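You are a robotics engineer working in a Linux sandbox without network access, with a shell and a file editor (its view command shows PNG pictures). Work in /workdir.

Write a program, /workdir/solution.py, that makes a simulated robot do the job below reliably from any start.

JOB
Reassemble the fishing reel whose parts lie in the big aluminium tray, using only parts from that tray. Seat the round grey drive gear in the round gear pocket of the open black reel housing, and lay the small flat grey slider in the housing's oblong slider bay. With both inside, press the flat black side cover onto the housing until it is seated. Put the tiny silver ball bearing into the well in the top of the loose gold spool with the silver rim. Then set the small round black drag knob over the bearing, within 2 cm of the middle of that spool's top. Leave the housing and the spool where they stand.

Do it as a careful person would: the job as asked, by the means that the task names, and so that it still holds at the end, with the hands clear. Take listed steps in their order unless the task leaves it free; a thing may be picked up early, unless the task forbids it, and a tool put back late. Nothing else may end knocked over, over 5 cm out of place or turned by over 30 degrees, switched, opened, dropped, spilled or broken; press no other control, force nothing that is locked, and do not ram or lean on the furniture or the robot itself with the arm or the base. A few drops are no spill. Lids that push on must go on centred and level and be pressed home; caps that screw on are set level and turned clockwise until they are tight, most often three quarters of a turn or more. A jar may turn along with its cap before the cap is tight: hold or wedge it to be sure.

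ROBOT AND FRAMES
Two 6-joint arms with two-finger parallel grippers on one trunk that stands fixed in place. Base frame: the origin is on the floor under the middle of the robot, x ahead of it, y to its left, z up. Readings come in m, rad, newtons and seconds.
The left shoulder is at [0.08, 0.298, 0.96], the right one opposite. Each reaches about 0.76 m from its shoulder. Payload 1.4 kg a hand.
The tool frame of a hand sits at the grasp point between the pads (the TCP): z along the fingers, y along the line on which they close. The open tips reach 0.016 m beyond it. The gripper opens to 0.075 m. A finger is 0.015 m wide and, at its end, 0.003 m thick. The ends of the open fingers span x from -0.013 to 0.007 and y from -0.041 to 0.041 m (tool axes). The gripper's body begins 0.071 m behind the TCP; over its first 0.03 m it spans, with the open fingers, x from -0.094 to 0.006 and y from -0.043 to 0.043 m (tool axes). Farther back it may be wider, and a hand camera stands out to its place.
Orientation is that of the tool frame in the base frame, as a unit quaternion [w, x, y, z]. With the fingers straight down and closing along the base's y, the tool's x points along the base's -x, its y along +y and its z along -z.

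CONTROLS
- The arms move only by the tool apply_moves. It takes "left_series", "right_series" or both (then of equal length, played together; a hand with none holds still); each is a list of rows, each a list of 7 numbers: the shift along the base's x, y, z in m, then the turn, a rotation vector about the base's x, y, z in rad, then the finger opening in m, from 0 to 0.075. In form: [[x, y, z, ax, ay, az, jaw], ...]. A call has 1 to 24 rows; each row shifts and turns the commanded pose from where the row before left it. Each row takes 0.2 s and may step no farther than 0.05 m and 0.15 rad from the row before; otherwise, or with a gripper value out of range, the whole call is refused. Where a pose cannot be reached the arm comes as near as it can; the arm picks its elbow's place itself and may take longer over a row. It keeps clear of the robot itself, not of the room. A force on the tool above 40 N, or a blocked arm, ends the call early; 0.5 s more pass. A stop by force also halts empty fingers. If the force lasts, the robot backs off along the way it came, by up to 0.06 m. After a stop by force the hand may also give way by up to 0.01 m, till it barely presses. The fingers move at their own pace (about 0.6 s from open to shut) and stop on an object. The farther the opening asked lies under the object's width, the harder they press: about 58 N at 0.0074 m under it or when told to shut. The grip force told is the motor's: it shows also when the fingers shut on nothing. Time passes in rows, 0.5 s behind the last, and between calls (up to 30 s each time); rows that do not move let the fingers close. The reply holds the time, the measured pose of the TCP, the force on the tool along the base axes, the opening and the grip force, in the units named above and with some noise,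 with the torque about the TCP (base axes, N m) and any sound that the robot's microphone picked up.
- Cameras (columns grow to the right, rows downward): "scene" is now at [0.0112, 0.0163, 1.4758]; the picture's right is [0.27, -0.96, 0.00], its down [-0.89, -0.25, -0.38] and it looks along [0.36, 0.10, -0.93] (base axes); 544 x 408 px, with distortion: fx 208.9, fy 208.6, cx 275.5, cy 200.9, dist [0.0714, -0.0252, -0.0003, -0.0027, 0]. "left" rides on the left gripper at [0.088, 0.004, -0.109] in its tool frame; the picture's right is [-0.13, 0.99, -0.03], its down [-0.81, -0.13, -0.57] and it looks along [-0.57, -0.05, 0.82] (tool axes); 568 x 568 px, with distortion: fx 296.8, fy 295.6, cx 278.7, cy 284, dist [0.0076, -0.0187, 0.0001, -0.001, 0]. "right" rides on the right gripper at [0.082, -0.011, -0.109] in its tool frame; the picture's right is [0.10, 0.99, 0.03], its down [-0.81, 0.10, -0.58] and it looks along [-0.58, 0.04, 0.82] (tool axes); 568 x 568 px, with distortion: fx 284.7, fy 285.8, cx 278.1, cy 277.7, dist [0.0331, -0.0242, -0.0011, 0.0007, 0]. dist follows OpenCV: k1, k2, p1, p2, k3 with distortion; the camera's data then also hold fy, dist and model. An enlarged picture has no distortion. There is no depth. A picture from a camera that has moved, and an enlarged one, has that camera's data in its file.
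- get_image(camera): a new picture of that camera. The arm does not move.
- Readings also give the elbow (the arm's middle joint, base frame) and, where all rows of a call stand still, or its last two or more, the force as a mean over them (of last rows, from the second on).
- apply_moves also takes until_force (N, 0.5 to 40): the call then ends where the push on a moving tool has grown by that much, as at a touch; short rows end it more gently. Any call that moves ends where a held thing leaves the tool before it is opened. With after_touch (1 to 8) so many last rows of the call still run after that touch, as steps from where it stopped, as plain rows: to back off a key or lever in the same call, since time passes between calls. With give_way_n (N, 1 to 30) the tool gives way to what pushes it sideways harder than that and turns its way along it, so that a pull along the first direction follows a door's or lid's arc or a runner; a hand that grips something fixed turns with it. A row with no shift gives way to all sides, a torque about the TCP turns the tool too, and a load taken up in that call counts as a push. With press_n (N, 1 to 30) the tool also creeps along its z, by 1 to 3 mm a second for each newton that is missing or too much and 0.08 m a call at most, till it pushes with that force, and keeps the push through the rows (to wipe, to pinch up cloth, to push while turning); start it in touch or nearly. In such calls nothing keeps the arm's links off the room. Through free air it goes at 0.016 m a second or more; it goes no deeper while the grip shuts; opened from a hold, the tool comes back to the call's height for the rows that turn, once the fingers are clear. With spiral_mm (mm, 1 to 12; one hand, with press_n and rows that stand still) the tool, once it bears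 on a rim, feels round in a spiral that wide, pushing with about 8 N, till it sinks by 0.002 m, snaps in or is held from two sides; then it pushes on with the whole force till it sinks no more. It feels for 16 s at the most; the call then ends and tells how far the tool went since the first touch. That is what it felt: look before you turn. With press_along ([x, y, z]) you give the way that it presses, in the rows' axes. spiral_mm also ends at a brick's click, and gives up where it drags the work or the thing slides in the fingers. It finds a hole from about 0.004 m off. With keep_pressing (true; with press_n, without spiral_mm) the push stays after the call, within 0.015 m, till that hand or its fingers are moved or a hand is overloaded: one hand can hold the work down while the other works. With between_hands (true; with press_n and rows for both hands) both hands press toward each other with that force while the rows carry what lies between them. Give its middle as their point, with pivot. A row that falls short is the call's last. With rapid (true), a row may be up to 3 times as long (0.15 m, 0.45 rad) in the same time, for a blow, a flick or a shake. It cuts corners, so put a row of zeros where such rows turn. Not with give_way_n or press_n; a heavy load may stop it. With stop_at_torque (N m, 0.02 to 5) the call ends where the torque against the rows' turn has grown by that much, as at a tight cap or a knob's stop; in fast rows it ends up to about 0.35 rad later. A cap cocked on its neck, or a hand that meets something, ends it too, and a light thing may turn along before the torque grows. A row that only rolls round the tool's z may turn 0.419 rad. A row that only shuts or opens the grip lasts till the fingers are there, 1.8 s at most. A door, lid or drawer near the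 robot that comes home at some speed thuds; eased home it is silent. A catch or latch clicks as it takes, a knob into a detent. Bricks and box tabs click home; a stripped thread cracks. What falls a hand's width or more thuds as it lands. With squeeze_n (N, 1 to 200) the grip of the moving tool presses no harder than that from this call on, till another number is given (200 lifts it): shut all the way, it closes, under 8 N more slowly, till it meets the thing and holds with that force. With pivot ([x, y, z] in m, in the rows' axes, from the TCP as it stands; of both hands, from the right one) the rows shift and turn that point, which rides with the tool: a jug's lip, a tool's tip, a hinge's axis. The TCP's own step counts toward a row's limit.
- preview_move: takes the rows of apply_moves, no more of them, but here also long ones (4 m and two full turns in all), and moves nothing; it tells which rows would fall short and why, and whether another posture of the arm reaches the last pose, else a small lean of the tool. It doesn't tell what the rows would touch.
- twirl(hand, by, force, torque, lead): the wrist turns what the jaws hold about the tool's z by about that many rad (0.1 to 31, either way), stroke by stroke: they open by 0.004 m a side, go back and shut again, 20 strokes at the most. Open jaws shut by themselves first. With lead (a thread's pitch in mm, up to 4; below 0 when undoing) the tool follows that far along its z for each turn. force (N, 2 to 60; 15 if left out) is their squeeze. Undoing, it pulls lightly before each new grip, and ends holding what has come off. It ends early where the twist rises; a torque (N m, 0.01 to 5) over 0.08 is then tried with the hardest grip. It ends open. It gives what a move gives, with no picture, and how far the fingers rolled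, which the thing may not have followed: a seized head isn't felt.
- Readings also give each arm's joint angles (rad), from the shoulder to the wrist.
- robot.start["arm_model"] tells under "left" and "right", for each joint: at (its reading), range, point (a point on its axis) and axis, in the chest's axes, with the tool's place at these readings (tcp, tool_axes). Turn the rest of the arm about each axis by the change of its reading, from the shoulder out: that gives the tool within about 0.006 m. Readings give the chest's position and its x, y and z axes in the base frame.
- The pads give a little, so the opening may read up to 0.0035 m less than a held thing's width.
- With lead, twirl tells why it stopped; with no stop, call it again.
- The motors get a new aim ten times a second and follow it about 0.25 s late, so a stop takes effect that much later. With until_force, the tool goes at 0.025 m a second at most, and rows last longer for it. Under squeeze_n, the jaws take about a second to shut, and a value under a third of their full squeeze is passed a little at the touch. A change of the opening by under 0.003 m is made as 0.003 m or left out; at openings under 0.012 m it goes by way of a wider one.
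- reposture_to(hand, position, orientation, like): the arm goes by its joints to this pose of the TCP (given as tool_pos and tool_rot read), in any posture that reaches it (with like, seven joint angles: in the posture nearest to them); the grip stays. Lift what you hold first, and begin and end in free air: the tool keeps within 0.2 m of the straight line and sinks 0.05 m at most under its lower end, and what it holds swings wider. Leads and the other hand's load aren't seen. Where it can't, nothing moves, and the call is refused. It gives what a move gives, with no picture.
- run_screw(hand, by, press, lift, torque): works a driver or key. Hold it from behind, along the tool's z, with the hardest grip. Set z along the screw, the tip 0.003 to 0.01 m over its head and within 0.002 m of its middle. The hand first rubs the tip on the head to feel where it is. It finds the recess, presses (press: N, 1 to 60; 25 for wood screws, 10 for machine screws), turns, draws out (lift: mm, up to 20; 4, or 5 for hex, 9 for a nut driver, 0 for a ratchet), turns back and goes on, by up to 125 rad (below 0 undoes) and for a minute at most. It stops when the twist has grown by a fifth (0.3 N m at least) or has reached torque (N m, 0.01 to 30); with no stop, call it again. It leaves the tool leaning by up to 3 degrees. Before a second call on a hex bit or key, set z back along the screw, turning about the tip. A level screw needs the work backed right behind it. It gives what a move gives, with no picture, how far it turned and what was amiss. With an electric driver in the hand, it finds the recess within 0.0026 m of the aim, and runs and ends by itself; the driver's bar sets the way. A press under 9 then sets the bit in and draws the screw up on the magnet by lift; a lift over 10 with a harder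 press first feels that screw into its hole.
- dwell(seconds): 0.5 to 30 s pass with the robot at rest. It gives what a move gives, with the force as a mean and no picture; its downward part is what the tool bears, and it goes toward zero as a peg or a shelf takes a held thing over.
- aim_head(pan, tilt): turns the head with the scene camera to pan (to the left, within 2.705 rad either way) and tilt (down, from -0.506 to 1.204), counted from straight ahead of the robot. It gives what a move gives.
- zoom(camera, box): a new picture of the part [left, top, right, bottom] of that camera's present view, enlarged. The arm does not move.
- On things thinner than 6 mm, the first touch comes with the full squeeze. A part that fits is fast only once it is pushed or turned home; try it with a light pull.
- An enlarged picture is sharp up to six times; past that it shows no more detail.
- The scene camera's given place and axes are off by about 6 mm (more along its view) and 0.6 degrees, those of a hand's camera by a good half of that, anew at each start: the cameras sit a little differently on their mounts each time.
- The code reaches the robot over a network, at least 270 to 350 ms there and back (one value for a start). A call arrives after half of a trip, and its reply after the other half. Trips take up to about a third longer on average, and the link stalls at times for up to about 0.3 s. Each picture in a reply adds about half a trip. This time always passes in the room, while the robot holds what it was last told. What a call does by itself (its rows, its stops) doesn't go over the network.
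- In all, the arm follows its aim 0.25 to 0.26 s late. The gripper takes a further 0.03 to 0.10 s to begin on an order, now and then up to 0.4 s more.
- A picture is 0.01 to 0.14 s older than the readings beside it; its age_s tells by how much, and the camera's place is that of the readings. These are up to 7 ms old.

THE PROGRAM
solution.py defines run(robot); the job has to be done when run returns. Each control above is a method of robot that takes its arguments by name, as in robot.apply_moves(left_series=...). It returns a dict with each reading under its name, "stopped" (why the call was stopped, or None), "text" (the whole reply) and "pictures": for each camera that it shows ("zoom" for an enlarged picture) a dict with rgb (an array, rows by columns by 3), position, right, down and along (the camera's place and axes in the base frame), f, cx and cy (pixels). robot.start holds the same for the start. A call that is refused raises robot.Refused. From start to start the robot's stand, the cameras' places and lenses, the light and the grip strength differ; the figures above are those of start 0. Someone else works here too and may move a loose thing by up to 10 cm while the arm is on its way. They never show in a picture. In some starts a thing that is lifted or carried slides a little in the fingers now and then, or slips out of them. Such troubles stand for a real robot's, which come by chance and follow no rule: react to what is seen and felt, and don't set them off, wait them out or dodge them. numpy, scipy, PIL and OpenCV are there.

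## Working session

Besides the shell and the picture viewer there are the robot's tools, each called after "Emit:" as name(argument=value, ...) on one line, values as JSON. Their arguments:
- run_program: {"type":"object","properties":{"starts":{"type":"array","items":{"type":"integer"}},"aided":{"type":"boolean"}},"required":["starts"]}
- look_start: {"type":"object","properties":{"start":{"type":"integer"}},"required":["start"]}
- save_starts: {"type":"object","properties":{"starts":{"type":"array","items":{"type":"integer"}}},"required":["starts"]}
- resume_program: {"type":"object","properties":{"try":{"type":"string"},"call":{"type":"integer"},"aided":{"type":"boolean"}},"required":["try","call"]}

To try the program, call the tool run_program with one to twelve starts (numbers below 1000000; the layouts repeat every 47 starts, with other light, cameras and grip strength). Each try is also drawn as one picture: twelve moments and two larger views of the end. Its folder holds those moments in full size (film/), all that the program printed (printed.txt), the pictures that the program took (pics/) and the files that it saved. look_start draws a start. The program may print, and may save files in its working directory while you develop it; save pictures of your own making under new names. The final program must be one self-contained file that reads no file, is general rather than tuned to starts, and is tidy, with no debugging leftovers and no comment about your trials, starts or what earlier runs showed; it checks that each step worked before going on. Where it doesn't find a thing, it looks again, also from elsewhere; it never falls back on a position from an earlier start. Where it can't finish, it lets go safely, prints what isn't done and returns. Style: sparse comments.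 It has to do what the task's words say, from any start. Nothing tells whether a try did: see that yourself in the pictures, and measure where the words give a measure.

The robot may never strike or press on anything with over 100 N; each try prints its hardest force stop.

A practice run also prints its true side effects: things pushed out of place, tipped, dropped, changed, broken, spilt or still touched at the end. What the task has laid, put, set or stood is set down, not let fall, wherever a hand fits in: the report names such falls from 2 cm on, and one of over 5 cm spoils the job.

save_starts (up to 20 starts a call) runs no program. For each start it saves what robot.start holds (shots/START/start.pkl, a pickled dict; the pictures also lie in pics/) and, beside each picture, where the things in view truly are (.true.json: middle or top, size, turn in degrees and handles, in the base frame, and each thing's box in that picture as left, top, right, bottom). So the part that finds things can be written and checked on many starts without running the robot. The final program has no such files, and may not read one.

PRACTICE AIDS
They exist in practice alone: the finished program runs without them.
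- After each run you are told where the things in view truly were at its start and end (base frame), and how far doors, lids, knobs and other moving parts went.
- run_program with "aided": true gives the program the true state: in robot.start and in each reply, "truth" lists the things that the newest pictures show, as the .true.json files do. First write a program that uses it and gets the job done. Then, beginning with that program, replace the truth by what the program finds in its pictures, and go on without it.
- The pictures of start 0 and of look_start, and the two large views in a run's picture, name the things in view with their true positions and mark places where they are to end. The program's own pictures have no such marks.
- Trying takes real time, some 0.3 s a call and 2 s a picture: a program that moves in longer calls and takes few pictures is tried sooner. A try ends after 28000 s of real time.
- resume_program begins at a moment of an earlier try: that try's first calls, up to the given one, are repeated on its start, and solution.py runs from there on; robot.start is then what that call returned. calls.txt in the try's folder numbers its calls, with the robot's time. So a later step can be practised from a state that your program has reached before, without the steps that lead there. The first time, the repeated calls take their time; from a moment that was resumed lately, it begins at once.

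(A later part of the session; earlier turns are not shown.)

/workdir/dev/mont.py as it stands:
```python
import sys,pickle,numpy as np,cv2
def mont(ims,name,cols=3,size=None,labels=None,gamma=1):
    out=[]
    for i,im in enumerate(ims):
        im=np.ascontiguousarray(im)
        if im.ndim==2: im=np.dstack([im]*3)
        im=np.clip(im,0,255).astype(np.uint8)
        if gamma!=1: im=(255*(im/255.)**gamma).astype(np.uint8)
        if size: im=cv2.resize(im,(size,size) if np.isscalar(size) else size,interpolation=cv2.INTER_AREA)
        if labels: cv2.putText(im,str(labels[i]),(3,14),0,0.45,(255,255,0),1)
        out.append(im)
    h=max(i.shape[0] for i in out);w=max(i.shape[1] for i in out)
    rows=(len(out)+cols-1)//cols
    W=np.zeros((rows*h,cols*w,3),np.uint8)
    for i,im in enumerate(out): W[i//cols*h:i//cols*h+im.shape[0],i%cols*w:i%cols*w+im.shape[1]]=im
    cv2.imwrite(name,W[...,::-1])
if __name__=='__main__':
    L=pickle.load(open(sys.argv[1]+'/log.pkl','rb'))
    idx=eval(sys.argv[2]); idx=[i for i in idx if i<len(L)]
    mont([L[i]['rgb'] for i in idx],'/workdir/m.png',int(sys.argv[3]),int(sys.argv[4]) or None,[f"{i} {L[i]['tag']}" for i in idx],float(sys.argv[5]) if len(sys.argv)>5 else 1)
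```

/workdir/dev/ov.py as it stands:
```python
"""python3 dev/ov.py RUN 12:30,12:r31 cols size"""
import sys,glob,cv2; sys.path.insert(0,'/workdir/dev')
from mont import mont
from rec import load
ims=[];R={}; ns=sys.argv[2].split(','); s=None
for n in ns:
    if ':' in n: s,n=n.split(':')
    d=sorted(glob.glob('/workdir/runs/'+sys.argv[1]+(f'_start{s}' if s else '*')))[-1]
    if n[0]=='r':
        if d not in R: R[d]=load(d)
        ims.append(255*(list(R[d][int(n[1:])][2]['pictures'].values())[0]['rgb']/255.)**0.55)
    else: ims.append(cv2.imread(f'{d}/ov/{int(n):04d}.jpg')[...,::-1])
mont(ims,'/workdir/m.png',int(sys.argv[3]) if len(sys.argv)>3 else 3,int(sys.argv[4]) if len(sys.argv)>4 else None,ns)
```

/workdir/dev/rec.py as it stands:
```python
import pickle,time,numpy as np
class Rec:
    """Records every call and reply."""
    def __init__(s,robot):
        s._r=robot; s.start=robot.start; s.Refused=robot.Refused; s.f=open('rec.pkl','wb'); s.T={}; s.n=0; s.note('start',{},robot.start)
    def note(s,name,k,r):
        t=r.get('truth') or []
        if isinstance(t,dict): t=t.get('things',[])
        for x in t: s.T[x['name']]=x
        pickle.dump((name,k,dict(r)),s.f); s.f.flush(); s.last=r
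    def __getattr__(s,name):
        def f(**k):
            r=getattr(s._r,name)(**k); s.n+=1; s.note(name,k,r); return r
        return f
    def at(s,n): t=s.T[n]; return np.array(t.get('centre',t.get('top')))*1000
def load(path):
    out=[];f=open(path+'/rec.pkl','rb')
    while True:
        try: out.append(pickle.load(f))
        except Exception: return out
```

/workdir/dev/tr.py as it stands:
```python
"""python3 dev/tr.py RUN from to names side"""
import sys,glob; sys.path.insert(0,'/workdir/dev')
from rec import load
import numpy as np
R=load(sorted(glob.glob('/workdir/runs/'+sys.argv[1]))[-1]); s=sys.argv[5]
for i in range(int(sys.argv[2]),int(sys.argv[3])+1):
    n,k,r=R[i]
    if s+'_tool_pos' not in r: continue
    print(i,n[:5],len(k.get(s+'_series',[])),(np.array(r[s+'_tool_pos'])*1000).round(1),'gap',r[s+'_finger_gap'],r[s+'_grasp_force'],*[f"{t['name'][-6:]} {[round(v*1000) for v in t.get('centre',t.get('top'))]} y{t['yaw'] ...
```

```bash
cd /workdir && cat src/d_vision.py src/e_world.py
```

```text
# ---------------------------------------------------------------- pictures

class Picture:
    def __init__(self, data):
        self.rgb = data["rgb"]
        self.focal = np.array([data["f"], data.get("fy", data["f"])])
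        self.middle = np.array([data["cx"], data["cy"]])
        self.lens = data.get("dist", np.zeros(5))
        self.size = np.array(self.rgb.shape[1::-1])
        axes = np.array([data["right"], data["down"], data["along"]]).T
        self.told = self.pose = pose(np.array(data["position"]) * 1000, turn_of(axes))
        self.grey = self.rgb.astype(np.float32).mean(2)

    def pixels(self, points):
        seen = apply(inv(self.pose), points)
        x, y = np.moveaxis(seen[..., :2] / np.maximum(seen[..., 2:], 1), -1, 0)
        k1, k2, p1, p2 = self.lens[:4]
        r2 = np.minimum(x * x + y * y, 2.5)
        radial = 1 + k1 * r2 + k2 * r2 * r2 + 2 * (p1 * y + p2 * x) * (r2 < 2.5)
        return np.stack([x * radial + p2 * r2, y * radial + p1 * r2], -1) * self.focal + self.middle

    def shows(self, points):
        return (np.abs(self.pixels(points) - self.size / 2) < self.size / 2 - 4).all(-1)

    def grain(self, place):
        """The width of a pixel at a place."""
        return max(apply(inv(self.pose), place)[2], 1) / self.focal[0]

    def sample(self, image, points, blur):
        grain = self.grain(points.reshape(-1, 3).mean(0))
        smooth = cv2.GaussianBlur(image, (0, 0), max(0.6, blur / grain))
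        where = self.pixels(points).astype(np.float32).reshape(len(points), -1, 2)
        values = cv2.remap(smooth, where, None, cv2.INTER_CUBIC, borderMode=cv2.BORDER_REPLICATE)
        return values.reshape(points.shape[:-1] + image.shape[2:])

    def edge_offsets(self, T, edges, rising, reach):
        """For each model edge, the way along its normal to an edge in the picture, and its contrast."""
        points, tangents, normals = (v[:, None, None] for v in edges[:3])
        step = max(reach / 14, self.grain(T[:3, 3]) / 2)
        n = int(reach / step) + 3
        across = np.arange(-n, n + 1) * step
        strip = points + normals * across[:, None, None] + tangents * np.linspace(-0.5, 0.5, 3)[:, None]
        profile = self.sample(self.grey, apply(T, strip), 0.8 * step).mean(2)
        slope = (profile[:, 2:] - profile[:, :-2]) / 2
        slope = np.where(rising[:, None], slope, np.abs(slope))
        before, peak, after = slope[:, :-2], slope[:, 1:-1], slope[:, 2:]
        contrast = np.where((peak >= before) & (peak > after) & (peak > 0.8), peak / (profile[:, 2:-2] + 30), 0)
        best = np.arange(len(peak)), (np.sqrt(contrast) * np.exp(-(across[2:-2] / reach) ** 2)).argmax(1)
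        fine = (before - after)[best] / np.minimum(2 * (before - 2 * peak + after)[best], -1e-6)
        return across[2:-2][best[1]] + step * np.clip(fine, -0.5, 0.5), contrast[best]

    def support(self, T, edges, rising, detail):
        """How well the picture's gradients line up with each model edge, from -1 to 1."""
        points, tangents, normals = edges[:3]
        step = max(detail, 0.7 * self.grain(T[:3, 3]))
        along = np.cross(normals, unit(points - apply(inv(T), self.pose[:3, 3])))
        around = points[:, None] + step * np.stack([normals, -normals, along, -along], 1)
        shade = np.log(np.maximum(self.sample(self.grey, apply(T, around), step), 0) + 20)
        a, b = shade[:, 0] - shade[:, 1], shade[:, 2] - shade[:, 3]
        return (a * np.where(rising, np.abs(a), a) - b * b) / (a * a + b * b + 0.04 ** 2)

    def search(self, shape, T, radius, yaws, screen, cell, keep=8):
        """The likeliest poses of a shape that is shifted and turned in the x-y plane of T."""
        eye = apply(inv(T), self.pose[:3, 3])
        level = np.median(shape.corners[:, 2])
        if abs(eye[2] - level) < 0.25 * norm(eye):
            return []
        outlines = []
        for yaw in yaws:
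            turn = flat(0, 0, 0, yaw)
            points, tangents, normals, outline = shape.edges(apply(inv(turn), eye), 350)
            seen = apply(turn, np.array([points, points + 0.1 * tangents, points + 0.1 * normals]))
            seen = seen[:, outline | (not shape.dark)] - eye
            spot, ahead, aside = (eye + seen * (level - eye[2]) / seen[..., 2:])[..., :2] @ [1, 1j]
            out = 1j * (ahead - spot) / np.abs(ahead - spot)
            outlines.append((spot / cell, out * np.sign((out.conj() * (aside - spot)).real)))
        half = int(max(np.abs(spots).max() for spots, _ in outlines)) + 2
        n = int(radius / cell)
        x, y = np.meshgrid(*[np.arange(-n - half, n + half + 1) * cell] * 2)
        grid = apply(T, np.stack([x, y, np.full_like(x, level)], -1))
        gy, gx = np.gradient(np.log(np.maximum(self.sample(self.grey, grid, 0.5 * cell), 0) + 20))
        power, window = (1, 5) if shape.dark else (2, 1)
        strongest = cv2.dilate(gx ** 2 + gy ** 2, np.ones((window, window)))
        field = ((gx + 1j * gy) / np.sqrt(strongest + 0.04 ** 2)) ** power * self.shows(grid)
        coarse = grid[2::4, 2::4]
        field *= 1 - cv2.resize(screen.hides(coarse.reshape(-1, 3)).reshape(coarse.shape[:2]).astype(float), x.shape)
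        field = cv2.GaussianBlur(np.dstack([field.real, field.imag]).astype(np.float32), (0, 0), 0.7)
        found = []
        for yaw, (spots, out) in zip(yaws, outlines):
            stencil = np.zeros((2 * half + 1,) * 2, complex)
            np.add.at(stencil, (np.rint(spots.imag).astype(int) + half, np.rint(spots.real).astype(int) + half),
                      out ** power / len(out))
            scores = cv2.matchTemplate(field, np.dstack([stencil.real, stencil.imag]).astype(np.float32), cv2.TM_CCORR)
            for _ in range(keep):
                _, score, _, (u, v) = cv2.minMaxLoc(scores)
                found.append((score, (u - n) * cell, (v - n) * cell, yaw))
                cv2.circle(scores, (u, v), 5, -1, -1)
        best = []
        for score, x, y, yaw in sorted(found, reverse=True):
            if all(np.hypot(x - a, y - b) > 5 * cell or abs(wrap(yaw - c)) > 0.4 for a, b, c in best):
                best.append((x, y, yaw))
        return [T @ flat(x, y, 0, yaw) for x, y, yaw in best[:keep]]


def twist(T):
    return np.r_[T[:3, 3], turn_of(T)]


def adjoint(T):
    A = block_diag(T[:3, :3], T[:3, :3])
    A[:3, 3:] = np.cross(T[:3, 3], T[:3, :3].T).T
    return A


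class Screen:
    """What the other things in a picture do to the view of one."""

    def __init__(self, eye, dark, others, hand):
        self.eye, self.dark, self.others, self.hand = eye, dark, others, hand

    def hides(self, points, outline=True):
        """Points that are covered, or that belong to a dark outline on a dark ground."""
        out = np.zeros(len(points), bool)
        for shape, back in self.others.values():
            eye, local = apply(back, self.eye), apply(back, points)
            out |= shape.hides(eye, local)
            if shape.dark and self.dark:
                out |= outline & np.isfinite(shape.hit(eye, local, -0.1))
        if self.hand is not None:
            out |= np.cross(points - self.eye, apply(self.hand, KNUCKLE) - self.eye) @ self.hand[:3, 1] > 0
        return out

    def lighter(self, points):
        """Points with a lighter ground behind them; the spool is a mirror and may be anything."""
        if "spool" not in self.others or not self.dark:
            return self.dark
        shape, back = self.others["spool"]
        return np.isinf(shape.hit(apply(back, self.eye), apply(back, points)))


class Match:
    """A shape fitted to the edges in a picture, starting from a guess."""

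    def __init__(self, picture, shape, guess, expected, spread, screen, reach=2.0):
        self.pose, self.score, self.share, self.info = guess, 0.0, 0.0, np.zeros((6, 6))
        grain, stiffness = picture.grain(guess[:3, 3]), inv(spread)
        for i, span in enumerate(np.geomspace(reach, 0.6, 8) + grain):
            T = self.pose
            if i % 4 == 0:
                edges = shape.edges(apply(inv(T), picture.pose[:3, 3]))
                points = apply(T, edges[0])
                seen = picture.shows(points) & ~screen.hides(points, edges[3])
                if seen.sum() < 15:
                    return
                edges = [v[seen] for v in edges]
                rising = edges[3] & screen.lighter(points[seen])
            offsets, contrast = picture.edge_offsets(T, edges, rising, span)
            weights = np.minimum(contrast / 0.04, 1) * np.where(edges[3], 1, 0.7) / (1 + (offsets / (0.3 * span)) ** 2)
            weights /= (0.3 * span) ** 2 + grain ** 2
            rows = np.c_[edges[2], np.cross(edges[0], edges[2])]
            self.info = rows.T @ (rows * weights[:, None])
            pull = rows.T @ (weights * offsets) + stiffness @ twist(inv(T) @ expected)
            step = np.linalg.solve(self.info + stiffness, pull)
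            self.pose = T @ pose(step[:3], step[3:])
        self.edges, self.share = edges, seen.mean()
        self.score = picture.support(self.pose, edges, rising, min(shape.radius / 18, 0.5)).mean()


# ---------------------------------------------------------------- estimation

class World:
    """A tree of frames whose errors make up the state of a Kalman filter."""

    OFFSETS = [0.03, 0.04, 0.04, 0.05, 0.05, 0.05]
    WANDER = np.array([2.5, 3, 4, 5, 4, 4]) / 1000
    JITTER = np.array([1.5, 0.5, 0.5, 1.5, 2, 2]) / 1000
    BENDING = [0.015] * 3
    BACKLASH = np.array([2.5, 0, 0, 0, 1.5, 2]) / 1000

    def __init__(self, arms):
        self.arms, self.links, self.slots = arms, {}, {}
        self.state, self.cov = np.zeros(0), np.zeros((0, 0))
        self.last = {side: arm.joints for side, arm in arms.items()}
        self.slack = {side: np.zeros(6) for side in arms}

    def put_arm(self, side, mount):
        self.put(side, None, None, np.r_[self.OFFSETS, self.WANDER, self.BENDING])
        self.put(side + " camera", side, mount, [4, 4, 4, 0.005, 0.005, 0.005])

    def put(self, name, parent, T, sigma):
        if name not in self.slots:
            self.slots[name] = len(self.state) + np.arange(len(sigma))
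            self.state, self.cov = np.pad(self.state, (0, len(sigma))), np.pad(self.cov, (0, len(sigma)))
        slot = self.slots[name]
        self.links[name] = parent, T
        self.state[slot] = self.cov[slot] = self.cov[:, slot] = 0
        self.loosen(name, sigma)

    def loosen(self, name, sigma):
        slot = self.slots[name]
        self.cov[slot, slot] += np.square(sigma)

    def attach(self, name, parent):
        """Hang a frame from another parent, keeping what is known of it."""
        T, J = self.view(name, parent)
        slot, change = self.slots[name], np.eye(len(self.state))
        change[slot] = J
        self.links[name], self.state[slot], self.cov = (parent, T), 0, change @ self.cov @ change.T

    def parent(self, name):
        return self.links.get(name, [None])[0]

    def knows(self, name):
        return name is None or name in self.links and self.knows(self.parent(name))

    def forget(self, name):
        self.links.pop(name, None)

    def drift(self, side):
        """Forget what was learnt about the joints' local errors as far as the arm has moved."""
        joints, slot = self.arms[side].joints, self.slots[side][6:12]
        self.slack[side] = self.slack_at(side, joints)
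        way, self.last[side] = np.abs(joints - self.last[side]), joints
        kept = np.exp(-way.sum() / 1.5)
        self.state[slot] *= kept
        self.cov[slot] *= kept
        self.cov[:, slot] *= kept
        self.cov[slot, slot] += self.WANDER ** 2 * (1 - kept ** 2) + self.JITTER ** 2 * np.minimum(way / 0.005, 1)

    def slack_at(self, side, joints):
        return np.clip(self.slack[side] - (joints - self.last[side]), -self.BACKLASH, self.BACKLASH)

    def joint_errors(self, side, joints):
        """The matrix that turns an arm's part of the state into errors of its joint angles."""
        T, J = self.arms[side].forward(joints)
        lever = J[2] + np.cross(J[3:].T, T[:3, :3] @ (-40, 0, -130))[:, 2]
        return np.c_[np.eye(6), np.eye(6), np.diag(lever / (1, 300, 300, 100, 1, 1))[:, 1:4]]

    def reading(self, side, T):
        """What an arm has to read for its tool to be truly at T."""
        arm = self.arms[side]
        joints = arm.solve(T)[0]
        links = joints - self.joint_errors(side, joints) @ self.state[self.slots[side]]
        ahead = np.clip((links - self.last[side] - self.slack[side]) / 0.0005, -1, 1)
        motors = links + ahead * self.BACKLASH - (1 - np.abs(ahead)) * self.slack[side]
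        return arm.forward(motors)[0] @ inv(arm.forward(joints)[0]) @ T

    def chain(self, name):
        """A frame's pose, and how the state moves it."""
        J = np.zeros((6, len(self.state)))
        if name is None:
            return np.eye(4), J
        slot = self.slots[name]
        if name in self.arms:
            arm = self.arms[name]
            if arm.joints is not self.last[name]:
                self.drift(name)
            errors = self.joint_errors(name, arm.joints)
            T, by_joints = arm.forward(arm.joints + self.slack[name] + errors @ self.state[slot])
            J[:, slot] = adjoint(pose(T[:3, 3])) @ by_joints @ errors
            return T, J
        parent, link = self.links[name]
        T, J = self.chain(parent)
        T = T @ link @ pose(self.state[slot[:3]])
        J[:, slot] = adjoint(T)
        return T @ pose(turn=self.state[slot[3:]]), J

    def pose(self, name, frame=None):
        return inv(self.chain(frame)[0]) @ self.chain(name)[0]

    def view(self, name, camera):
        (T, J), (C, K) = self.chain(name), self.chain(camera)
        return inv(C) @ T, adjoint(inv(T)) @ (J - K)

    def spread(self, name, camera):
        J = self.view(name, camera)[1]
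        return J @ self.cov @ J.T + MODEL_ERROR

    def observe(self, name, camera, seen, info, noise):
        """Take in a pose seen from a camera, unless it is far too unlikely."""
        prior = self.state.copy()
        for _ in range(4):
            T, J = self.view(name, camera)
            weight = np.linalg.solve(np.eye(6) + info @ (J @ self.cov @ J.T + noise), info)
            news = twist(inv(T) @ seen) + J @ (self.state - prior)
            gain = self.cov @ J.T @ weight
            self.state = prior + gain @ news
        if news @ weight @ news > 50:
            self.state = prior
            return False
        self.cov -= gain @ J @ self.cov
        self.cov = (self.cov + self.cov.T) / 2
        return True


MODEL_ERROR = np.diag([0.15, 0.15, 0.15, 0.008, 0.008, 0.004]) ** 2
LYING = np.array([10, 10, 0.2, 0.01, 0.01, 0.25])
FALLEN = np.array([10, 10, 2, 0.1, 0.1, 0.25])
NUDGED = np.array([1, 1, 0.05, 0.003, 0.003, 0.03])
SHAKEN = np.array([1, 1, 1, 0.04, 0.04, 0.04])
SETTLED = np.array([2, 2, 2, 0.15, 0.15, 0.15])
PARTS = ["housing", "cover", "spool", "knob", "gear", "slider", "bearing"]
LEAST_SCORE = {"tray": 0.3, "housing": 0.5, "cover": 0.5, "spool": 0.55, "knob": 0.5, "gear": 0.4, "slider": 0.4,
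               "bearing": 0.4, "left": 0.55, "right": 0.55}

Seat = namedtuple("Seat", "base place yaws sideways upward tilt")
SEATS = {
    "gear": Seat("housing", (0, 0, 2.6), [0], 1.6, 1.8, 6 * DEG),
    "slider": Seat("housing", (-18.5, 1.5, 7.6), [0, np.pi], 9, 2, 12 * DEG),
    "cover": Seat("housing", (0, 0, 14.6), [0], 2, 4, 5 * DEG),
    "bearing": Seat("spool", (0, 0, 23), [0], 8, 5.5, 35 * DEG),
    "knob": Seat("spool", (0, 0, 32.2), [0], 7, 4, 20 * DEG),
}


class Eyes:
    """Takes pictures and keeps the world up to date from them."""

    def __init__(self, robot, arms, world):
        self.robot, self.arms, self.world = robot, arms, world
        self.shapes = make_shapes()
        self.whole = {name: Picture(robot.start["pictures"][name]) for name in ("scene", *SIDES)}
        self.mounts = {side: inv(arms[side].tool) @ self.whole[side].told for side in SIDES}
        self.handled = set()
        self.start_afresh()

    def start_afresh(self):
        """Forget everything but how the assembled parts sit."""
        for name in ["tray"] + PARTS:
            if self.world.parent(name) == "floor":
                self.world.forget(name)
        for side in SIDES:
            self.world.put_arm(side, self.mounts[side])
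        self.calibrated = set()

    def snap(self, camera, points=None):
        """A picture, enlarged to take in the given points."""
        frame = camera + " camera"
        if points is None:
            picture = Picture(self.robot.get_image(camera=camera)["pictures"][camera])
        else:
            whole = self.whole[camera]
            whole.pose = self.world.pose(frame)
            spots = whole.pixels(points)
            half = np.clip((np.ptp(spots, axis=0) / whole.size).max(), 0.17, 0.99) * whole.size / 2
            middle = np.clip((spots.min(0) + spots.max(0)) / 2, half, whole.size - half)
            area = [int(v) for v in np.r_[middle - half, middle + half]]
            picture = Picture(self.robot.zoom(camera=camera, box=area)["pictures"]["zoom"])
        if camera in self.arms:
            arm = self.arms[camera]
            arm.pose = picture.told @ inv(self.mounts[camera])
            arm.joints = arm.solve(arm.pose, arm.joints)[0]
            self.shapes[camera] = fingers_shape(arm.gap)
        picture.camera, picture.frame, picture.pose = camera, frame, self.world.pose(frame)
        return picture

    def screen(self, name, picture):
        others = {other: (self.shapes[other], inv(self.world.pose(other)))
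                  for other in PARTS + [picture.camera] if other != name and self.world.knows(other)}
        hand = self.world.pose(picture.camera) if picture.camera in SIDES else None
        return Screen(picture.pose[:3, 3], self.shapes[name].dark, others, hand)

    def find(self, name, picture, T, radius, turn, spread):
        """Matches for a thing near T, the best first."""
        shape, depth = self.shapes[name], np.sqrt(spread[2, 2])
        levels = (-depth, 0, depth) if depth > 6 else (0,)
        cell = np.clip(shape.radius / 60, 0.8, 2.5)
        step = 3 * cell / shape.radius
        n = int(min(turn, shape.period / 2) / step + 0.5)
        yaws, screen = np.arange(-n, n + 1) * step, self.screen(name, picture)
        matches = [Match(picture, shape, guess, guess, spread, screen, 2.5 * cell)
                   for level in levels
                   for guess in picture.search(shape, T @ pose((0, 0, level)), radius, yaws, screen, cell)]
        return sorted((match for match in matches if match.share > 0.25), key=lambda match: -match.score)

    def accept(self, name, picture, match, lenient=False):
        seen, shape = inv(picture.pose) @ match.pose, self.shapes[name]
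        depth = np.r_[inv(seen)[:3, 3] * shape.error / shape.radius, 0, 0, 0]
        return (match.score > LEAST_SCORE[name] * (0.5 if lenient else 1)
                and self.world.observe(name, picture.frame, seen, match.info, MODEL_ERROR + np.outer(depth, depth)))

    def match(self, name, picture, doubt=np.zeros(6)):
        """Fit a thing where it is expected, searching as widely as it is uncertain."""
        picture.pose, T = self.world.pose(picture.frame), self.world.pose(name)
        shape, spread = self.shapes[name], self.world.spread(name, picture.frame) + np.diag(doubt ** 2)
        sigma, screen = np.sqrt(np.diag(spread)), self.screen(name, picture)
        guesses = [T]
        if norm(sigma[:3]) > 2 and picture.shows(apply(T, shape.corners)).mean() > 0.3:
            near = self.find(name, picture, T, min(3 * norm(sigma[:3]), 150), 2.5 * sigma[5], spread)
            guesses += [match.pose for match in near[:1]]
        return max((Match(picture, shape, guess, T, spread, screen) for guess in guesses), key=lambda match: match.score)

    def track(self, name, picture):
        match = self.match(name, picture)
        return match.share > 0.25 and self.accept(name, picture, match)

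    def confirm(self, name, picture):
        """Track a part that may have been moved since it was last seen."""
        lying = self.world.parent(name) == "floor"
        doubt = 4 * NUDGED if lying else 3 * SHAKEN
        self.world.loosen(name, doubt / 25)
        stayed, moved = self.match(name, picture), self.match(name, picture, doubt)
        sure = np.trace(self.world.spread(name, picture.frame)[:3, :3]) < 3 ** 2
        if moved.score < max(stayed.score + 0.12, LEAST_SCORE[name]) and self.accept(name, picture, stayed, sure):
            return True
        self.world.loosen(name, doubt)
        return self.accept(name, picture, moved)

    def look(self, side, *wanted):
        world = self.world
        points = [apply(world.pose(side), box((6,), (-45, 45), (-20, 25)))]
        for name in wanted:
            margin = min(6 + 2 * np.sqrt(np.trace(world.spread(name, side + " camera")[:3, :3])), 40)
            points += [apply(world.pose(name), self.shapes[name].corners) + shift for shift in ring(margin, 0, n=6)]
        picture = self.snap(side, np.vstack(points))
        self.track(side, picture)
        return self.follow(picture, wanted)

    def follow(self, picture, wanted):
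        """Track the parts in a picture; returns the wanted ones that were not found."""
        world = self.world
        for name in PARTS:
            if world.parent(name) == "floor":
                world.loosen(name, 0.2 * NUDGED)
                if name not in wanted:
                    self.track(name, picture)
        return [name for name in wanted if not (world.knows(name) and self.confirm(name, picture))]

    def find_tray(self):
        world = self.world
        for pan in (0.0, 0.4, -0.4):
            self.robot.aim_head(pan=pan, tilt=1.05)
            told = Picture(self.robot.get_image(camera="scene")["pictures"]["scene"]).told
            world.put("scene camera", None, told, [6, 6, 9, 0.01, 0.01, 0.01])
            world.put("floor", None, flat(0, 0, self.arms["left"].pivots[1, 2] - 200), [0, 0, 20, 0, 0, 0])
            ahead = world.pose("floor") @ flat(0, 0, 0, pan) @ pose((420, 0, 0))
            picture = self.snap("scene", apply(ahead, box((-260, 300), (-420, 420), (0,))))
            found = self.find("tray", picture, ahead, 260, np.pi, np.diag([20, 20, 16, 0.01, 0.01, 0.1]) ** 2)
            if found:
                T = found[0].pose
                world.put("tray", "floor", flat(*T[:2, 3], 0, wrap(2 * yaw_of(T)) / 2), [30, 30, 0.3, 0.005, 0.005, 0.1])
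                if self.accept("tray", picture, found[0]):
                    return
                world.forget("tray")
        raise Setback("the tray was not found")

    def inside_tray(self, points):
        """How far points lie inside the edge of the tray's floor."""
        beyond = np.abs(apply(inv(self.world.pose("tray")), points)[..., :2]) - (TRAY_FLOOR - 18)
        return 18 - norm(np.maximum(beyond, 0)) - np.minimum(beyond.max(-1), 0)

    def colourless(self, name, picture, T):
        inner = apply(T, self.shapes[name].corners * (0.6, 0.6, 1))
        tint = (picture.sample(picture.rgb, inner, 0.5) + 20.0) / (np.median(picture.rgb, (0, 1)) + 20)
        return np.ptp(np.median(np.log(tint), 0)) < 0.3

    def seek(self, name, picture):
        """Search the whole tray for a part and, once it has been handled, the part that it goes on."""
        world = self.world
        world.forget(name)
        picture.pose = world.pose(picture.frame)
        areas = [("floor", flat(*world.pose("tray")[:2, 3]), 175, FALLEN if name in self.handled else LYING)]
        if name in self.handled and world.knows(SEATS[name].base):
            areas += [(SEATS[name].base, raised(pose(SEATS[name].place), up), 25, FALLEN) for up in (0, 5, 10)]
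        doubt = np.diag(world.spread("tray", picture.frame))
        found = [(match, parent, sigma) for parent, T, radius, sigma in areas
                 for match in self.find(name, picture, world.pose(parent) @ T, radius, np.pi, np.diag(sigma ** 2 + doubt))]
        for match, parent, sigma in sorted(found, key=lambda item: -item[0].score):
            if (match.score > 0.45 and match.share > 0.5 and self.inside_tray(match.pose[:3, 3]) > 0
                    and (name == "spool" or self.colourless(name, picture, match.pose))):
                world.put(name, parent, inv(world.pose(parent)) @ match.pose, sigma * (5, 5, 1, 1, 1, 1))
                if parent == "floor":
                    world.links[name] = parent, flat(*match.pose[:2, 3], 0, yaw_of(match.pose))
                if self.accept(name, picture, match):
                    return True
                world.forget(name)
        return False

    def survey(self):
        world = self.world
        if not world.knows("tray"):
            self.find_tray()
        corners = box(*np.outer(TRAY_FLOOR + 6, (-1, 1)), (0, 25))
        picture = self.overview = self.snap("scene", apply(world.pose("tray"), corners))
        for name in PARTS:
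            if not (world.knows(name) and (self.match(name, picture).share < 0.4 or self.confirm(name, picture))):
                self.seek(name, picture)

    def scan(self, side, name):
        """Search the tray for a part with a hand's camera, a quarter at a time."""
        for x, y in itertools.product((1, -1), repeat=2):
            quarter = box((-20 * x, TRAY_FLOOR[0] * x), (-20 * y, TRAY_FLOOR[1] * y), (0, 20))
            picture = self.snap(side, apply(self.world.pose("tray"), quarter))
            self.follow(picture, ())
            if self.seek(name, picture):
                return

    def bare_floor(self, name):
        """Spots all over the tray, and the room round each once the named part is lifted."""
        world, picture = self.world, self.overview
        picture.pose = world.pose(picture.frame)
        x, y = np.meshgrid(*[np.arange(-half, half) for half in TRAY_FLOOR + 2])
        tray = world.pose("tray")
        spots = apply(world.pose("floor") @ flat(*tray[:2, 3], 0, yaw_of(tray)), np.stack([x, y, 0 * x], -1))
        colour = picture.sample(picture.rgb, spots, 0.5)
        change = np.log((colour + 10.0) / (cv2.medianBlur(colour, 15) + 10.0))
        tint = np.log((colour + 10.0) / (np.median(colour, (0, 1)) + 10))
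        bare = (np.abs(change).max(2) < 0.1) & (tint.mean(2) > -0.3) & (np.ptp(tint, axis=2) < 0.06)
        back = inv(world.pose(name))
        own = self.shapes[name].hit(apply(back, picture.pose[:3, 3]), apply(back, spots.reshape(-1, 3)), 3)
        taken = self.screen(name, picture).hides(spots.reshape(-1, 3), False)
        bare = (bare | np.isfinite(own).reshape(x.shape)) & ~taken.reshape(x.shape) & (self.inside_tray(spots) > 0)
        return spots.reshape(-1, 3), cv2.distanceTransform(bare.astype(np.uint8), cv2.DIST_L2, 5).ravel()
```

```bash
cd /workdir && cat mk.sh lg.sh sm.sh; ls dev; cat dev/hooks.py; sh sm.sh 028
```

```text
cat /workdir/src/*.py /workdir/dev/hooks.py /workdir/dev/$1.py > /workdir/solution.py
grep -v -E '\]    (glide|\w+ ok|left NO|right NO)|line_up|None ..stops so' $(ls -d runs/$1*|tail -1)/log.txt | cut -c1-200
for d in runs/$1*; do echo "== $d"; grep -E '  plan |PRINT|!! [^N]|heard|END' $d/log.txt | grep -v '\] !! None' | sed -E 's/\[ *[-0-9.]+ +[-0-9.]+ *\] //; s/ +/ /g; s/\(the readings.*one//' | cut -c1-150 | tr '\n' ';'; echo; done
__pycache__
ba.py
base.py
core.py
eba.py
eba2.py
ed.py
errfit.py
fric.py
heldtest.py
hooks.py
kin.py
lay.py
lib.py
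mont.py
ov.py
pick.py
pics.py
rec.py
replay.py
seektest.py
shapes.py
stiff.py
t_all.py
t_data.py
t_gear.py
t_ins.py
t_probe.py
t_settle.py
t_spiral.py
tr.py

import sys,time,os; sys.path.insert(0,'/workdir/dev')
from rec import Rec
np.set_printoptions(precision=1,suppress=True,linewidth=200)
LOG=open('log.txt','w'); ROBOT=[None]; T0=time.time()
def log(*a): print(f'[{ROBOT[0].n}]',*a,file=LOG,flush=True)
os.makedirs('ov',exist_ok=True)
def tw(T): return twist(T)*[1,1,1,1/DEG,1/DEG,1/DEG]
_accept=Eyes.accept
def accept(self,name,picture,match,*a):
    pre=self.world.pose(name)
    if not hasattr(picture,'ov'): picture.ov=(255*(picture.rgb/255.)**0.7).astype(np.uint8); picture.n=ROBOT[0].n
    ok=_accept(self,name,picture,match,*a)
    if hasattr(match,'edges'):
        for u in picture.pixels(apply(match.pose,match.edges[0])): cv2.circle(picture.ov,(int(u[0]*16),int(u[1]*16)),10,(0,255,0) if ok else (255,0,0),-1,cv2.LINE_AA,4)
    cv2.imwrite(f'ov/{picture.n:04d}.jpg',picture.ov[...,::-1])
    log(f'   {name} {("MOVED" if not a and sys._getframe(1).f_code.co_name=="confirm" else "ok") if ok else "NO"} sc {match.score:.2f} sh {match.share:.2f} d',tw(inv(pre)@match.pose))
    return ok
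Eyes.accept=accept
def traced(cls,n):
    f=getattr(cls,n)
    def g(self,*a,**k):
        log(n,*[x for x in a if isinstance(x,(str,int,float))],f't={time.time()-T0:.0f}'); r=f(self,*a,**k)
        if isinstance(r,Plan): log('  plan',round(r.cost,1),r.side,r.base,r.seat[:2,3],np.array([r.lean,r.first,r.last])/DEG)
        return r
    setattr(cls,n,g)
for _n in ('advance','let_go','bring','pick','place','plan','line_up','release','check','set_down','route','recover','press_cover'):
    if hasattr(Job,_n): traced(Job,_n)
_glide=Arm.glide
def glide(self,targets,*a,**k):
    target=targets[-1]; d=difference(target,self.pose)[:3]; r=_glide(self,targets,*a,**k); log('   glide',d,'err',(self.pose-target)[:3,3],'F',self.force,'gap',round(self.gap,1)); return r
Arm.glide=glide
NAMES={'main drive gear':'gear','gear pocket':'housing','oscillation slider':'slider','reel side cover':'cover','large ball bearing':'bearing','gold spool':'spool','loose drag knob':'knob'}
def truths():
    T=ROBOT[0].T
    return '; '.join(f"{v} {np.array(T[k].get('centre',T[k].get('top')))*1000} y{T[k].get('yaw')} t{T[k].get('tilt')}" for k,v in NAMES.items() if k in T)
_press=Arm.press
def press(self,*a,**k):
    p=self.pose; r=_press(self,*a,**k); log('   press',difference(self.pose,p)*[1,1,1,57,57,57],self.force,[l for l in r['text'].split('\n') if not l.startswith(('left','right','chest','head','clock','stop'))]); return r
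Arm.press=press
for _n in ('plan',): traced(Planner,_n)
def truerel(name,base):
    T=ROBOT[0].T; N={v:k for k,v in NAMES.items()}
    if N[name] not in T or base not in N or N[base] not in T: return ''
    p,g=T[N[base]],T[N[name]]; c=np.array(p.get('top',p.get('centre')))*1000-(0,0,2.6 if base=='housing' else 16.1)
    return f"true mid {apply(inv(flat(*c,p['yaw']*DEG*(base=='housing'))),np.array(g['centre'])*1000)} yaw {wrap((g['yaw']-p['yaw'])*DEG)/DEG:.0f} tilt {g['tilt']} base {c} {p['yaw']}"
def state(j,name):
    base=SEATS[name].base
    if not (j.world.knows(name) and j.world.knows(base)): return name+' unknown'
    T=j.world.pose(name,base); c=j.eyes.shapes[name].corners
    return f'{name} at {T[:3,3]} mid {apply(T,(c.min(0)+c.max(0))/2)} yaw {yaw_of(T)/DEG:.1f} tilt {tilt_of(T)/DEG:.1f} | '+truerel(name,base)
_see=Job.see
def see(self,side,*names):
    try: _see(self,side,*names)
    finally:
        if len(names)>1: log('S',state(self,names[-1]))
        elif names[0] in GRIPS and self.world.knows(names[0]): log('S spot in tool',apply(self.world.pose(names[0],side),GRIPS[names[0]].spot),'tips',round(apply(self.world.pose(side,names[0]),TIPS)[:,2].min(),1),'gap',round(self.arms[side].gap,1))
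Job.see=see

_play=Arm.play
def play(self,*a,**k):
    r=_play(self,*a,**k)
    x=[l for l in r['text'].split('\n') if not l.startswith(('left','right','chest','head','clock','stop'))]
    if r['stopped'] or x: log('!!',r['stopped'],x,'gap',round(self.gap,1))
    return r
Arm.play=play
_survey=Eyes.survey
def survey(self):
    _survey(self)
    for name in SEATS:
        if name in self.handled: log('R',JOB[0].in_place(name),self.world.parent(name),state(JOB[0],name))
Eyes.survey=survey
JOB=[None]; _init=Job.__init__
def init(self,r): JOB[0]=self; _init(self,r)
Job.__init__=init
_print=print
def print(*a,**k):
    _print(*a,**k)
    if 'file' not in k: log('PRINT',*a)
== runs/028_start11
[8] plan 5.1 right housing [28. 4.9 34.6];[51] plan 6.4 left housing [ 32. -1.3 -26.2];[86] plan 2.3 left housing [ 20. 0.4 -25.5];[140] press [-0.5 0.6 -2.8 0. 0.1 0. ] [-0.1 1.3 10. ] ['heard: snap'];[146] plan 0.0 left spool [ 4. -44.2 -29.7];[174] plan 0.0 left spool [ 8. -34.2 -29.7];[203] PRINT The reel is assembled.;[203] END t=921;
== runs/028_start12
[8] plan 4.0 right housing [ 24. -10.6 36.5];[48] plan 4.3 left housing [ 24. 24.9 -33.2];[82] plan 0.8 left housing [ 8. -5.5 -32.7];[127] plan 0.0 left spool [ 4. -54.2 -38.6];[154] plan 0.0 left spool [ 8. -43.1 -38.7];[189] PRINT The reel is assembled.;[189] END t=901;
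== runs/028_start16
[8] plan 6.6 right housing [32. 22.3 36.5];[53] plan 5.7 left housing [ 32. -1.5 -25.4];[89] plan 1.9 left housing [ 20. 1.4 -24.5];[131] press [-0.4 -0.4 -2.2 -0. 0.1 -0.1] [ 2.5 -0.3 14.2] ['heard: snap'];[137] plan 0.0 left spool [ 8. -41.2 -24.8];[163] plan 0.0 left spool [ 8. -30.2 -24.7];[191] PRINT The reel is assembled.;[191] END t=914;
== runs/028_start21
[8] plan 6.9 right tray [28. 27.4 50.7];[46] plan 0.4 left housing [ 4. -22.6 -18.3];[85] plan 4.0 left housing [ 28. 21. -19.3];[112] plan 1.0 left housing [ 12. 6.8 -19.3];[153] press [-0.6 0. -1.9 0.2 0.2 -0. ] [-3.4 0.9 13.4] ['heard: snap'];[159] plan 0.0 left spool [ 4. -37.2 -20.5];[185] plan 0.0 left spool [ 4. -26. -20.5];[215] PRINT The reel is assembled.;[215] END t=1062;
== runs/028_start26
[8] plan 3.8 right housing [24. -0.7 30. ];[50] plan 10.4 right tray [28. 21.9 25.3];[80] plan 4.5 left housing [ 28. 25. -31.3];[107] plan 3.7 left housing [ 28. -3.9 -30.8];[122] !! stopped in row 4 (left hand): the held thing left the tool; the commanded pose is now the measured one [] gap 16.8;[122] PRINT Setback: the left arm was stopped: stopped in row 4 (left hand): the held thing left the tool; the commanded pose is now the measured one.;[131] plan 3.4 left housing [ 28. -18.9 -30.8];[133] PRINT Setback: the cover is not where it was expected.;[145] plan 3.5 left housing [ 28. -19.3 -30.9];[157] PRINT Setback: a pose is out of the left arm's reach.;[167] plan 3.4 left housing [ 28. -19.6 -30.9];[184] PRINT Setback: a pose is out of the left arm's reach.;[199] plan 3.4 left housing [ 28. -19.8 -30.8];[205] PRINT Setback: the cover is not where it was expected.;[210] plan 3.4 left housing [ 28. -17.8 -30.7];[224] PRINT Setback: a pose is out of the left arm's reach.;[239] plan 3.4 left housing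 [ 28. -19.7 -30.9];[247] PRINT Setback: the fingers do not get down to the cover.;[251] PRINT Not done, these parts are not fitted: cover, bearing, knob;[251] END t=1088;
== runs/028_start9
[8] plan 5.0 right tray [24. 15.5 55.1];[46] plan 0.2 left housing [ 0. -27.3 -21.8];[91] plan 5.0 left housing [ 0. -138.3 -21.3];[124] plan 0.5 left housing [ 4. 4.8 -21.2];[175] press [-0.6 -0.4 -2. -0.1 0.1 0.2] [-0.4 0.7 12.7] ['heard: snap'];[181] plan 0.0 left spool [ 4. -43.5 -25.6];[208] plan 0.0 left spool [ 4. -31. -25.5];[240] PRINT The reel is assembled.;[240] END t=1029;
```

```bash
cd /workdir && sh lg.sh 028_start26 | awk -F'[][]' '$2>=105 && $2<=170' | cut -c1-190; ls runs/028_start26; python3 dev/tr.py 028_start26 118 135 'side cover,reel housing' left | cut -c1-250
```

```text
[107] R True housing gear at [ 0.8 -0.4  3.5] mid [ 0.8 -0.3 11.9] yaw 151.9 tilt 0.4 | true mid [ 0.9  0.5 11.6] yaw 137 tilt 0 base [554.   -2.  757.4] -121.0
[107] R True housing slider at [-18.8   3.5   8. ] mid [-18.5   3.   12.2] yaw -179.9 tilt 1.4 | true mid [-18.7   3.9  11.6] yaw -180 tilt 0 base [554.   -2.  757.4] -121.0
[107] plan cover t=506
[107]   plan 3.7 left housing [0. 0.] [ 28.   -3.9 -30.8]
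[107] pick cover t=507
[107] bring left t=507
[111] S spot in tool [27.1 -1.7 62.9] tips 55.0 gap 64.8
[113] S spot in tool [14.6 -0.4 36.8] tips 26.0 gap 64.8
[115] S spot in tool [ 6.7 -0.3 23.9] tips 11.0 gap 64.8
[117] S spot in tool [ 3.   1.2 14.1] tips 0.6 gap 64.5
[119] S spot in tool [ 3.   0.  14.2] tips 0.7 gap 55.0
[121] S spot in tool [ 3.2  0.1 14.3] tips 0.9 gap 55.0
[121] place cover t=620
[122] !! stopped in row 4 (left hand): the held thing left the tool; the commanded pose is now the measured one [] gap 16.8
[122] PRINT Setback: the left arm was stopped: stopped in row 4 (left hand): the held thing left the tool; the commanded pose is now the measured one.
[122] let_go t=626
[127] advance t=635
[128]    cover NO sc 0.48 sh 0.98 d [ 0.   0.  -0.3  4.8  4.1 -0.2]
[128]    knob NO sc -0.19 sh 1.00 d [-0.4  0.3 -0.   0.  -0.1 -0.1]
[128]    knob NO sc 0.27 sh 1.00 d [-7.5 -4.3 -0.1  0.   0.1 -2.8]
[128] R True housing gear at [ 0.7 -0.4  3.5] mid [ 0.8 -0.4 11.9] yaw 151.8 tilt 0.4 | true mid [ 0.9  0.5 11.6] yaw 137 tilt 0 base [554.   -2.  757.4] -121.0
[128] R True housing slider at [-18.8   3.6   8. ] mid [-18.5   3.   12.1] yaw -179.9 tilt 1.4 | true mid [-18.7   3.9  11.6] yaw -180 tilt 0 base [554.   -2.  757.4] -121.0
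[128] R False None cover unknown
[128] bring left t=641
[131] plan cover t=652
[131]   plan 3.4 left housing [0. 0.] [ 28.  -18.9 -30.8]
[131] pick cover t=653
[131] bring left t=653
[133]    cover NO sc 0.84 sh 0.84 d [-1.4 -0.1  4.8  6.3  3.7  0.9]
[133] S spot in tool [26.6  0.6 63. ] tips 54.4 gap 64.8
[133] PRINT Setback: the cover is not where it was expected.
[133] let_go t=658
[136] advance t=665
[140]    cover NO sc 0.48 sh 0.99 d [ 0.   0.   0.9  4.   4.2 -0.1]
[140] R True housing gear at [ 0.7 -0.4  3.5] mid [ 0.8 -0.4 11.9] yaw 151.8 tilt 0.4 | true mid [ 0.9  0.5 11.6] yaw 137 tilt 0 base [554.   -2.  757.4] -121.0
[140] R True housing slider at [-18.8   3.6   8. ] mid [-18.5   3.   12.2] yaw -179.9 tilt 1.5 | true mid [-18.7   3.9  11.6] yaw -180 tilt 0 base [554.   -2.  757.4] -121.0
[140] R False None cover unknown
[140] bring left t=683
[145] plan cover t=701
[145]   plan 3.5 left housing [0. 0.] [ 28.  -19.3 -30.9]
[145] pick cover t=702
[145] bring left t=702
[147] S spot in tool [26.8  2.2 56.6] tips 48.7 gap 64.8
[149] S spot in tool [12.  -0.6 34.1] tips 22.8 gap 64.8
[151] S spot in tool [ 8.9  0.2 24.1] tips 12.3 gap 64.8
[153]    housing NO sc 0.41 sh 0.34 d [ 0.5 -0.2 -0.1  0.1  0.2  0.1]
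[153] S spot in tool [-0.6 -1.1 12.3] tips -1.8 gap 64.8
[155]    housing NO sc 0.35 sh 0.28 d [-0.1 -0.4 -0.1 -0.   0.3  0.1]
[155] S spot in tool [-3.4  0.  11.3] tips -3.1 gap 55.3
[157] S spot in tool [-3.4  0.  11.1] tips -3.2 gap 55.3
[157] place cover t=767
[157] PRINT Setback: a pose is out of the left arm's reach.
[157] let_go t=767
[163] advance t=786
[164]    cover NO sc 0.49 sh 0.99 d [ 0.   0.  -0.3  3.6  5.  -0.2]
[164] R True housing gear at [ 0.7 -0.4  3.5] mid [ 0.8 -0.4 11.9] yaw 151.8 tilt 0.4 | true mid [ 0.   0.  11.6] yaw 137 tilt 0 base [554.   -3.  757.4] -121.0
[164] R True housing slider at [-18.9   3.6   8. ] mid [-18.6   3.1  12.2] yaw -179.9 tilt 1.5 | true mid [-18.7   3.9  11.6] yaw -180 tilt 0 base [554.   -3.  757.4] -121.0
[164] R False None cover unknown
[164] bring left t=794
[167] plan cover t=806
[167]   plan 3.4 left housing [0. 0.] [ 28.  -19.6 -30.9]
[167] pick cover t=807
[167] bring left t=807
[169]    cover MOVED sc 0.84 sh 0.84 d [-1.3  0.2  4.1  3.1  3.1  0.3]
[169] S spot in tool [24.1  0.9 58.8] tips 49.0 gap 65.3
calls.txt
film
film.png
log.txt
ov
pics
printed.txt
rec.pkl
solution.py
118 apply 8 [394.2 -13.3 778. ] gap 0.055 21.2 ousing [531, -5, 766] y-121 t0  cover [402, -7, 762] y-94 t0
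120 apply 8 [395.1 -14.2 804.6] gap 0.055 21.4 ousing [531, -5, 766] y-121 t0  cover [403, -8, 787] y-95 t4
122 apply 14 [469.4  -7.5 806.4] gap 0.0168 0.1 ousing [531, -5, 766] y-121 t0  cover [447, -3, 768] y-108 t19
123 apply 9 [394.2 -17.2 806. ] gap 0.0 41.8 ousing [531, -5, 766] y-121 t0  cover [447, -3, 768] y-108 t19
124 apply 6 [394.5 -16.9 818.7] gap 0.0 41.6 ousing [531, -5, 766] y-121 t0  cover [447, -3, 768] y-108 t19
125 apply 8 [394.9 -16.8 847.8] gap 0.0 41.4 ousing [531, -5, 766] y-121 t0  cover [447, -3, 768] y-108 t19
126 apply 13 [ 235.6  133.6 1008.8] gap 0.0 41.7 ousing [531, -5, 766] y-121 t0
127 apply 13 [ 296.2  341.4 1008.8] gap 0.0 41.5 ousing [531, -5, 766] y-121 t0
129 apply 11 [ 258.2  164.  1009.3] gap 0.0597 0.1 ousing [531, -5, 766] y-121 t0
130 apply 11 [445.9  34.9 873.9] gap 0.0597 0.1 ousing [531, -5, 766] y-121 t0  cover [447, -3, 768] y-108 t19
132 apply 10 [439.2 -10.3 834.1] gap 0.0648 0.0 ousing [531, -5, 766] y-121 t0  cover [447, -3, 768] y-108 t19
134 apply 6 [439.2 -10.1 848.5] gap 0.0648 0.1 ousing [531, -5, 766] y-121 t0  cover [447, -3, 768] y-108 t19
135 apply 13 [ 248.8  145.9 1008.6] gap 0.0648 0.0 ousing [531, -5, 766] y-121 t0
```

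```bash
cd /workdir && python3 dev/ov.py 028 26:107,26:128,26:133,26:153 2 700; tail -5 runs/028_start26/printed.txt; cat dev/tr.py
```

```text
Setback: a pose is out of the left arm's reach.
Setback: the cover is not where it was expected.
Setback: a pose is out of the left arm's reach.
Setback: the fingers do not get down to the cover.
Not done, these parts are not fitted: cover, bearing, knob
"""python3 dev/tr.py RUN from to names side"""
import sys,glob; sys.path.insert(0,'/workdir/dev')
from rec import load
import numpy as np
R=load(sorted(glob.glob('/workdir/runs/'+sys.argv[1]))[-1]); s=sys.argv[5]
for i in range(int(sys.argv[2]),int(sys.argv[3])+1):
    n,k,r=R[i]
    if s+'_tool_pos' not in r: continue
    print(i,n[:5],len(k.get(s+'_series',[])),(np.array(r[s+'_tool_pos'])*1000).round(1),'gap',r[s+'_finger_gap'],r[s+'_grasp_force'],*[f"{t['name'][-6:]} {[round(v*1000) for v in t.get('centre',t.get('top'))]} y{t['yaw']:.0f} t{t.get('tilt')}" for t in r.get('truth',[]) if any(a in t['name'] for a in sys.argv[4].split(','))])
```

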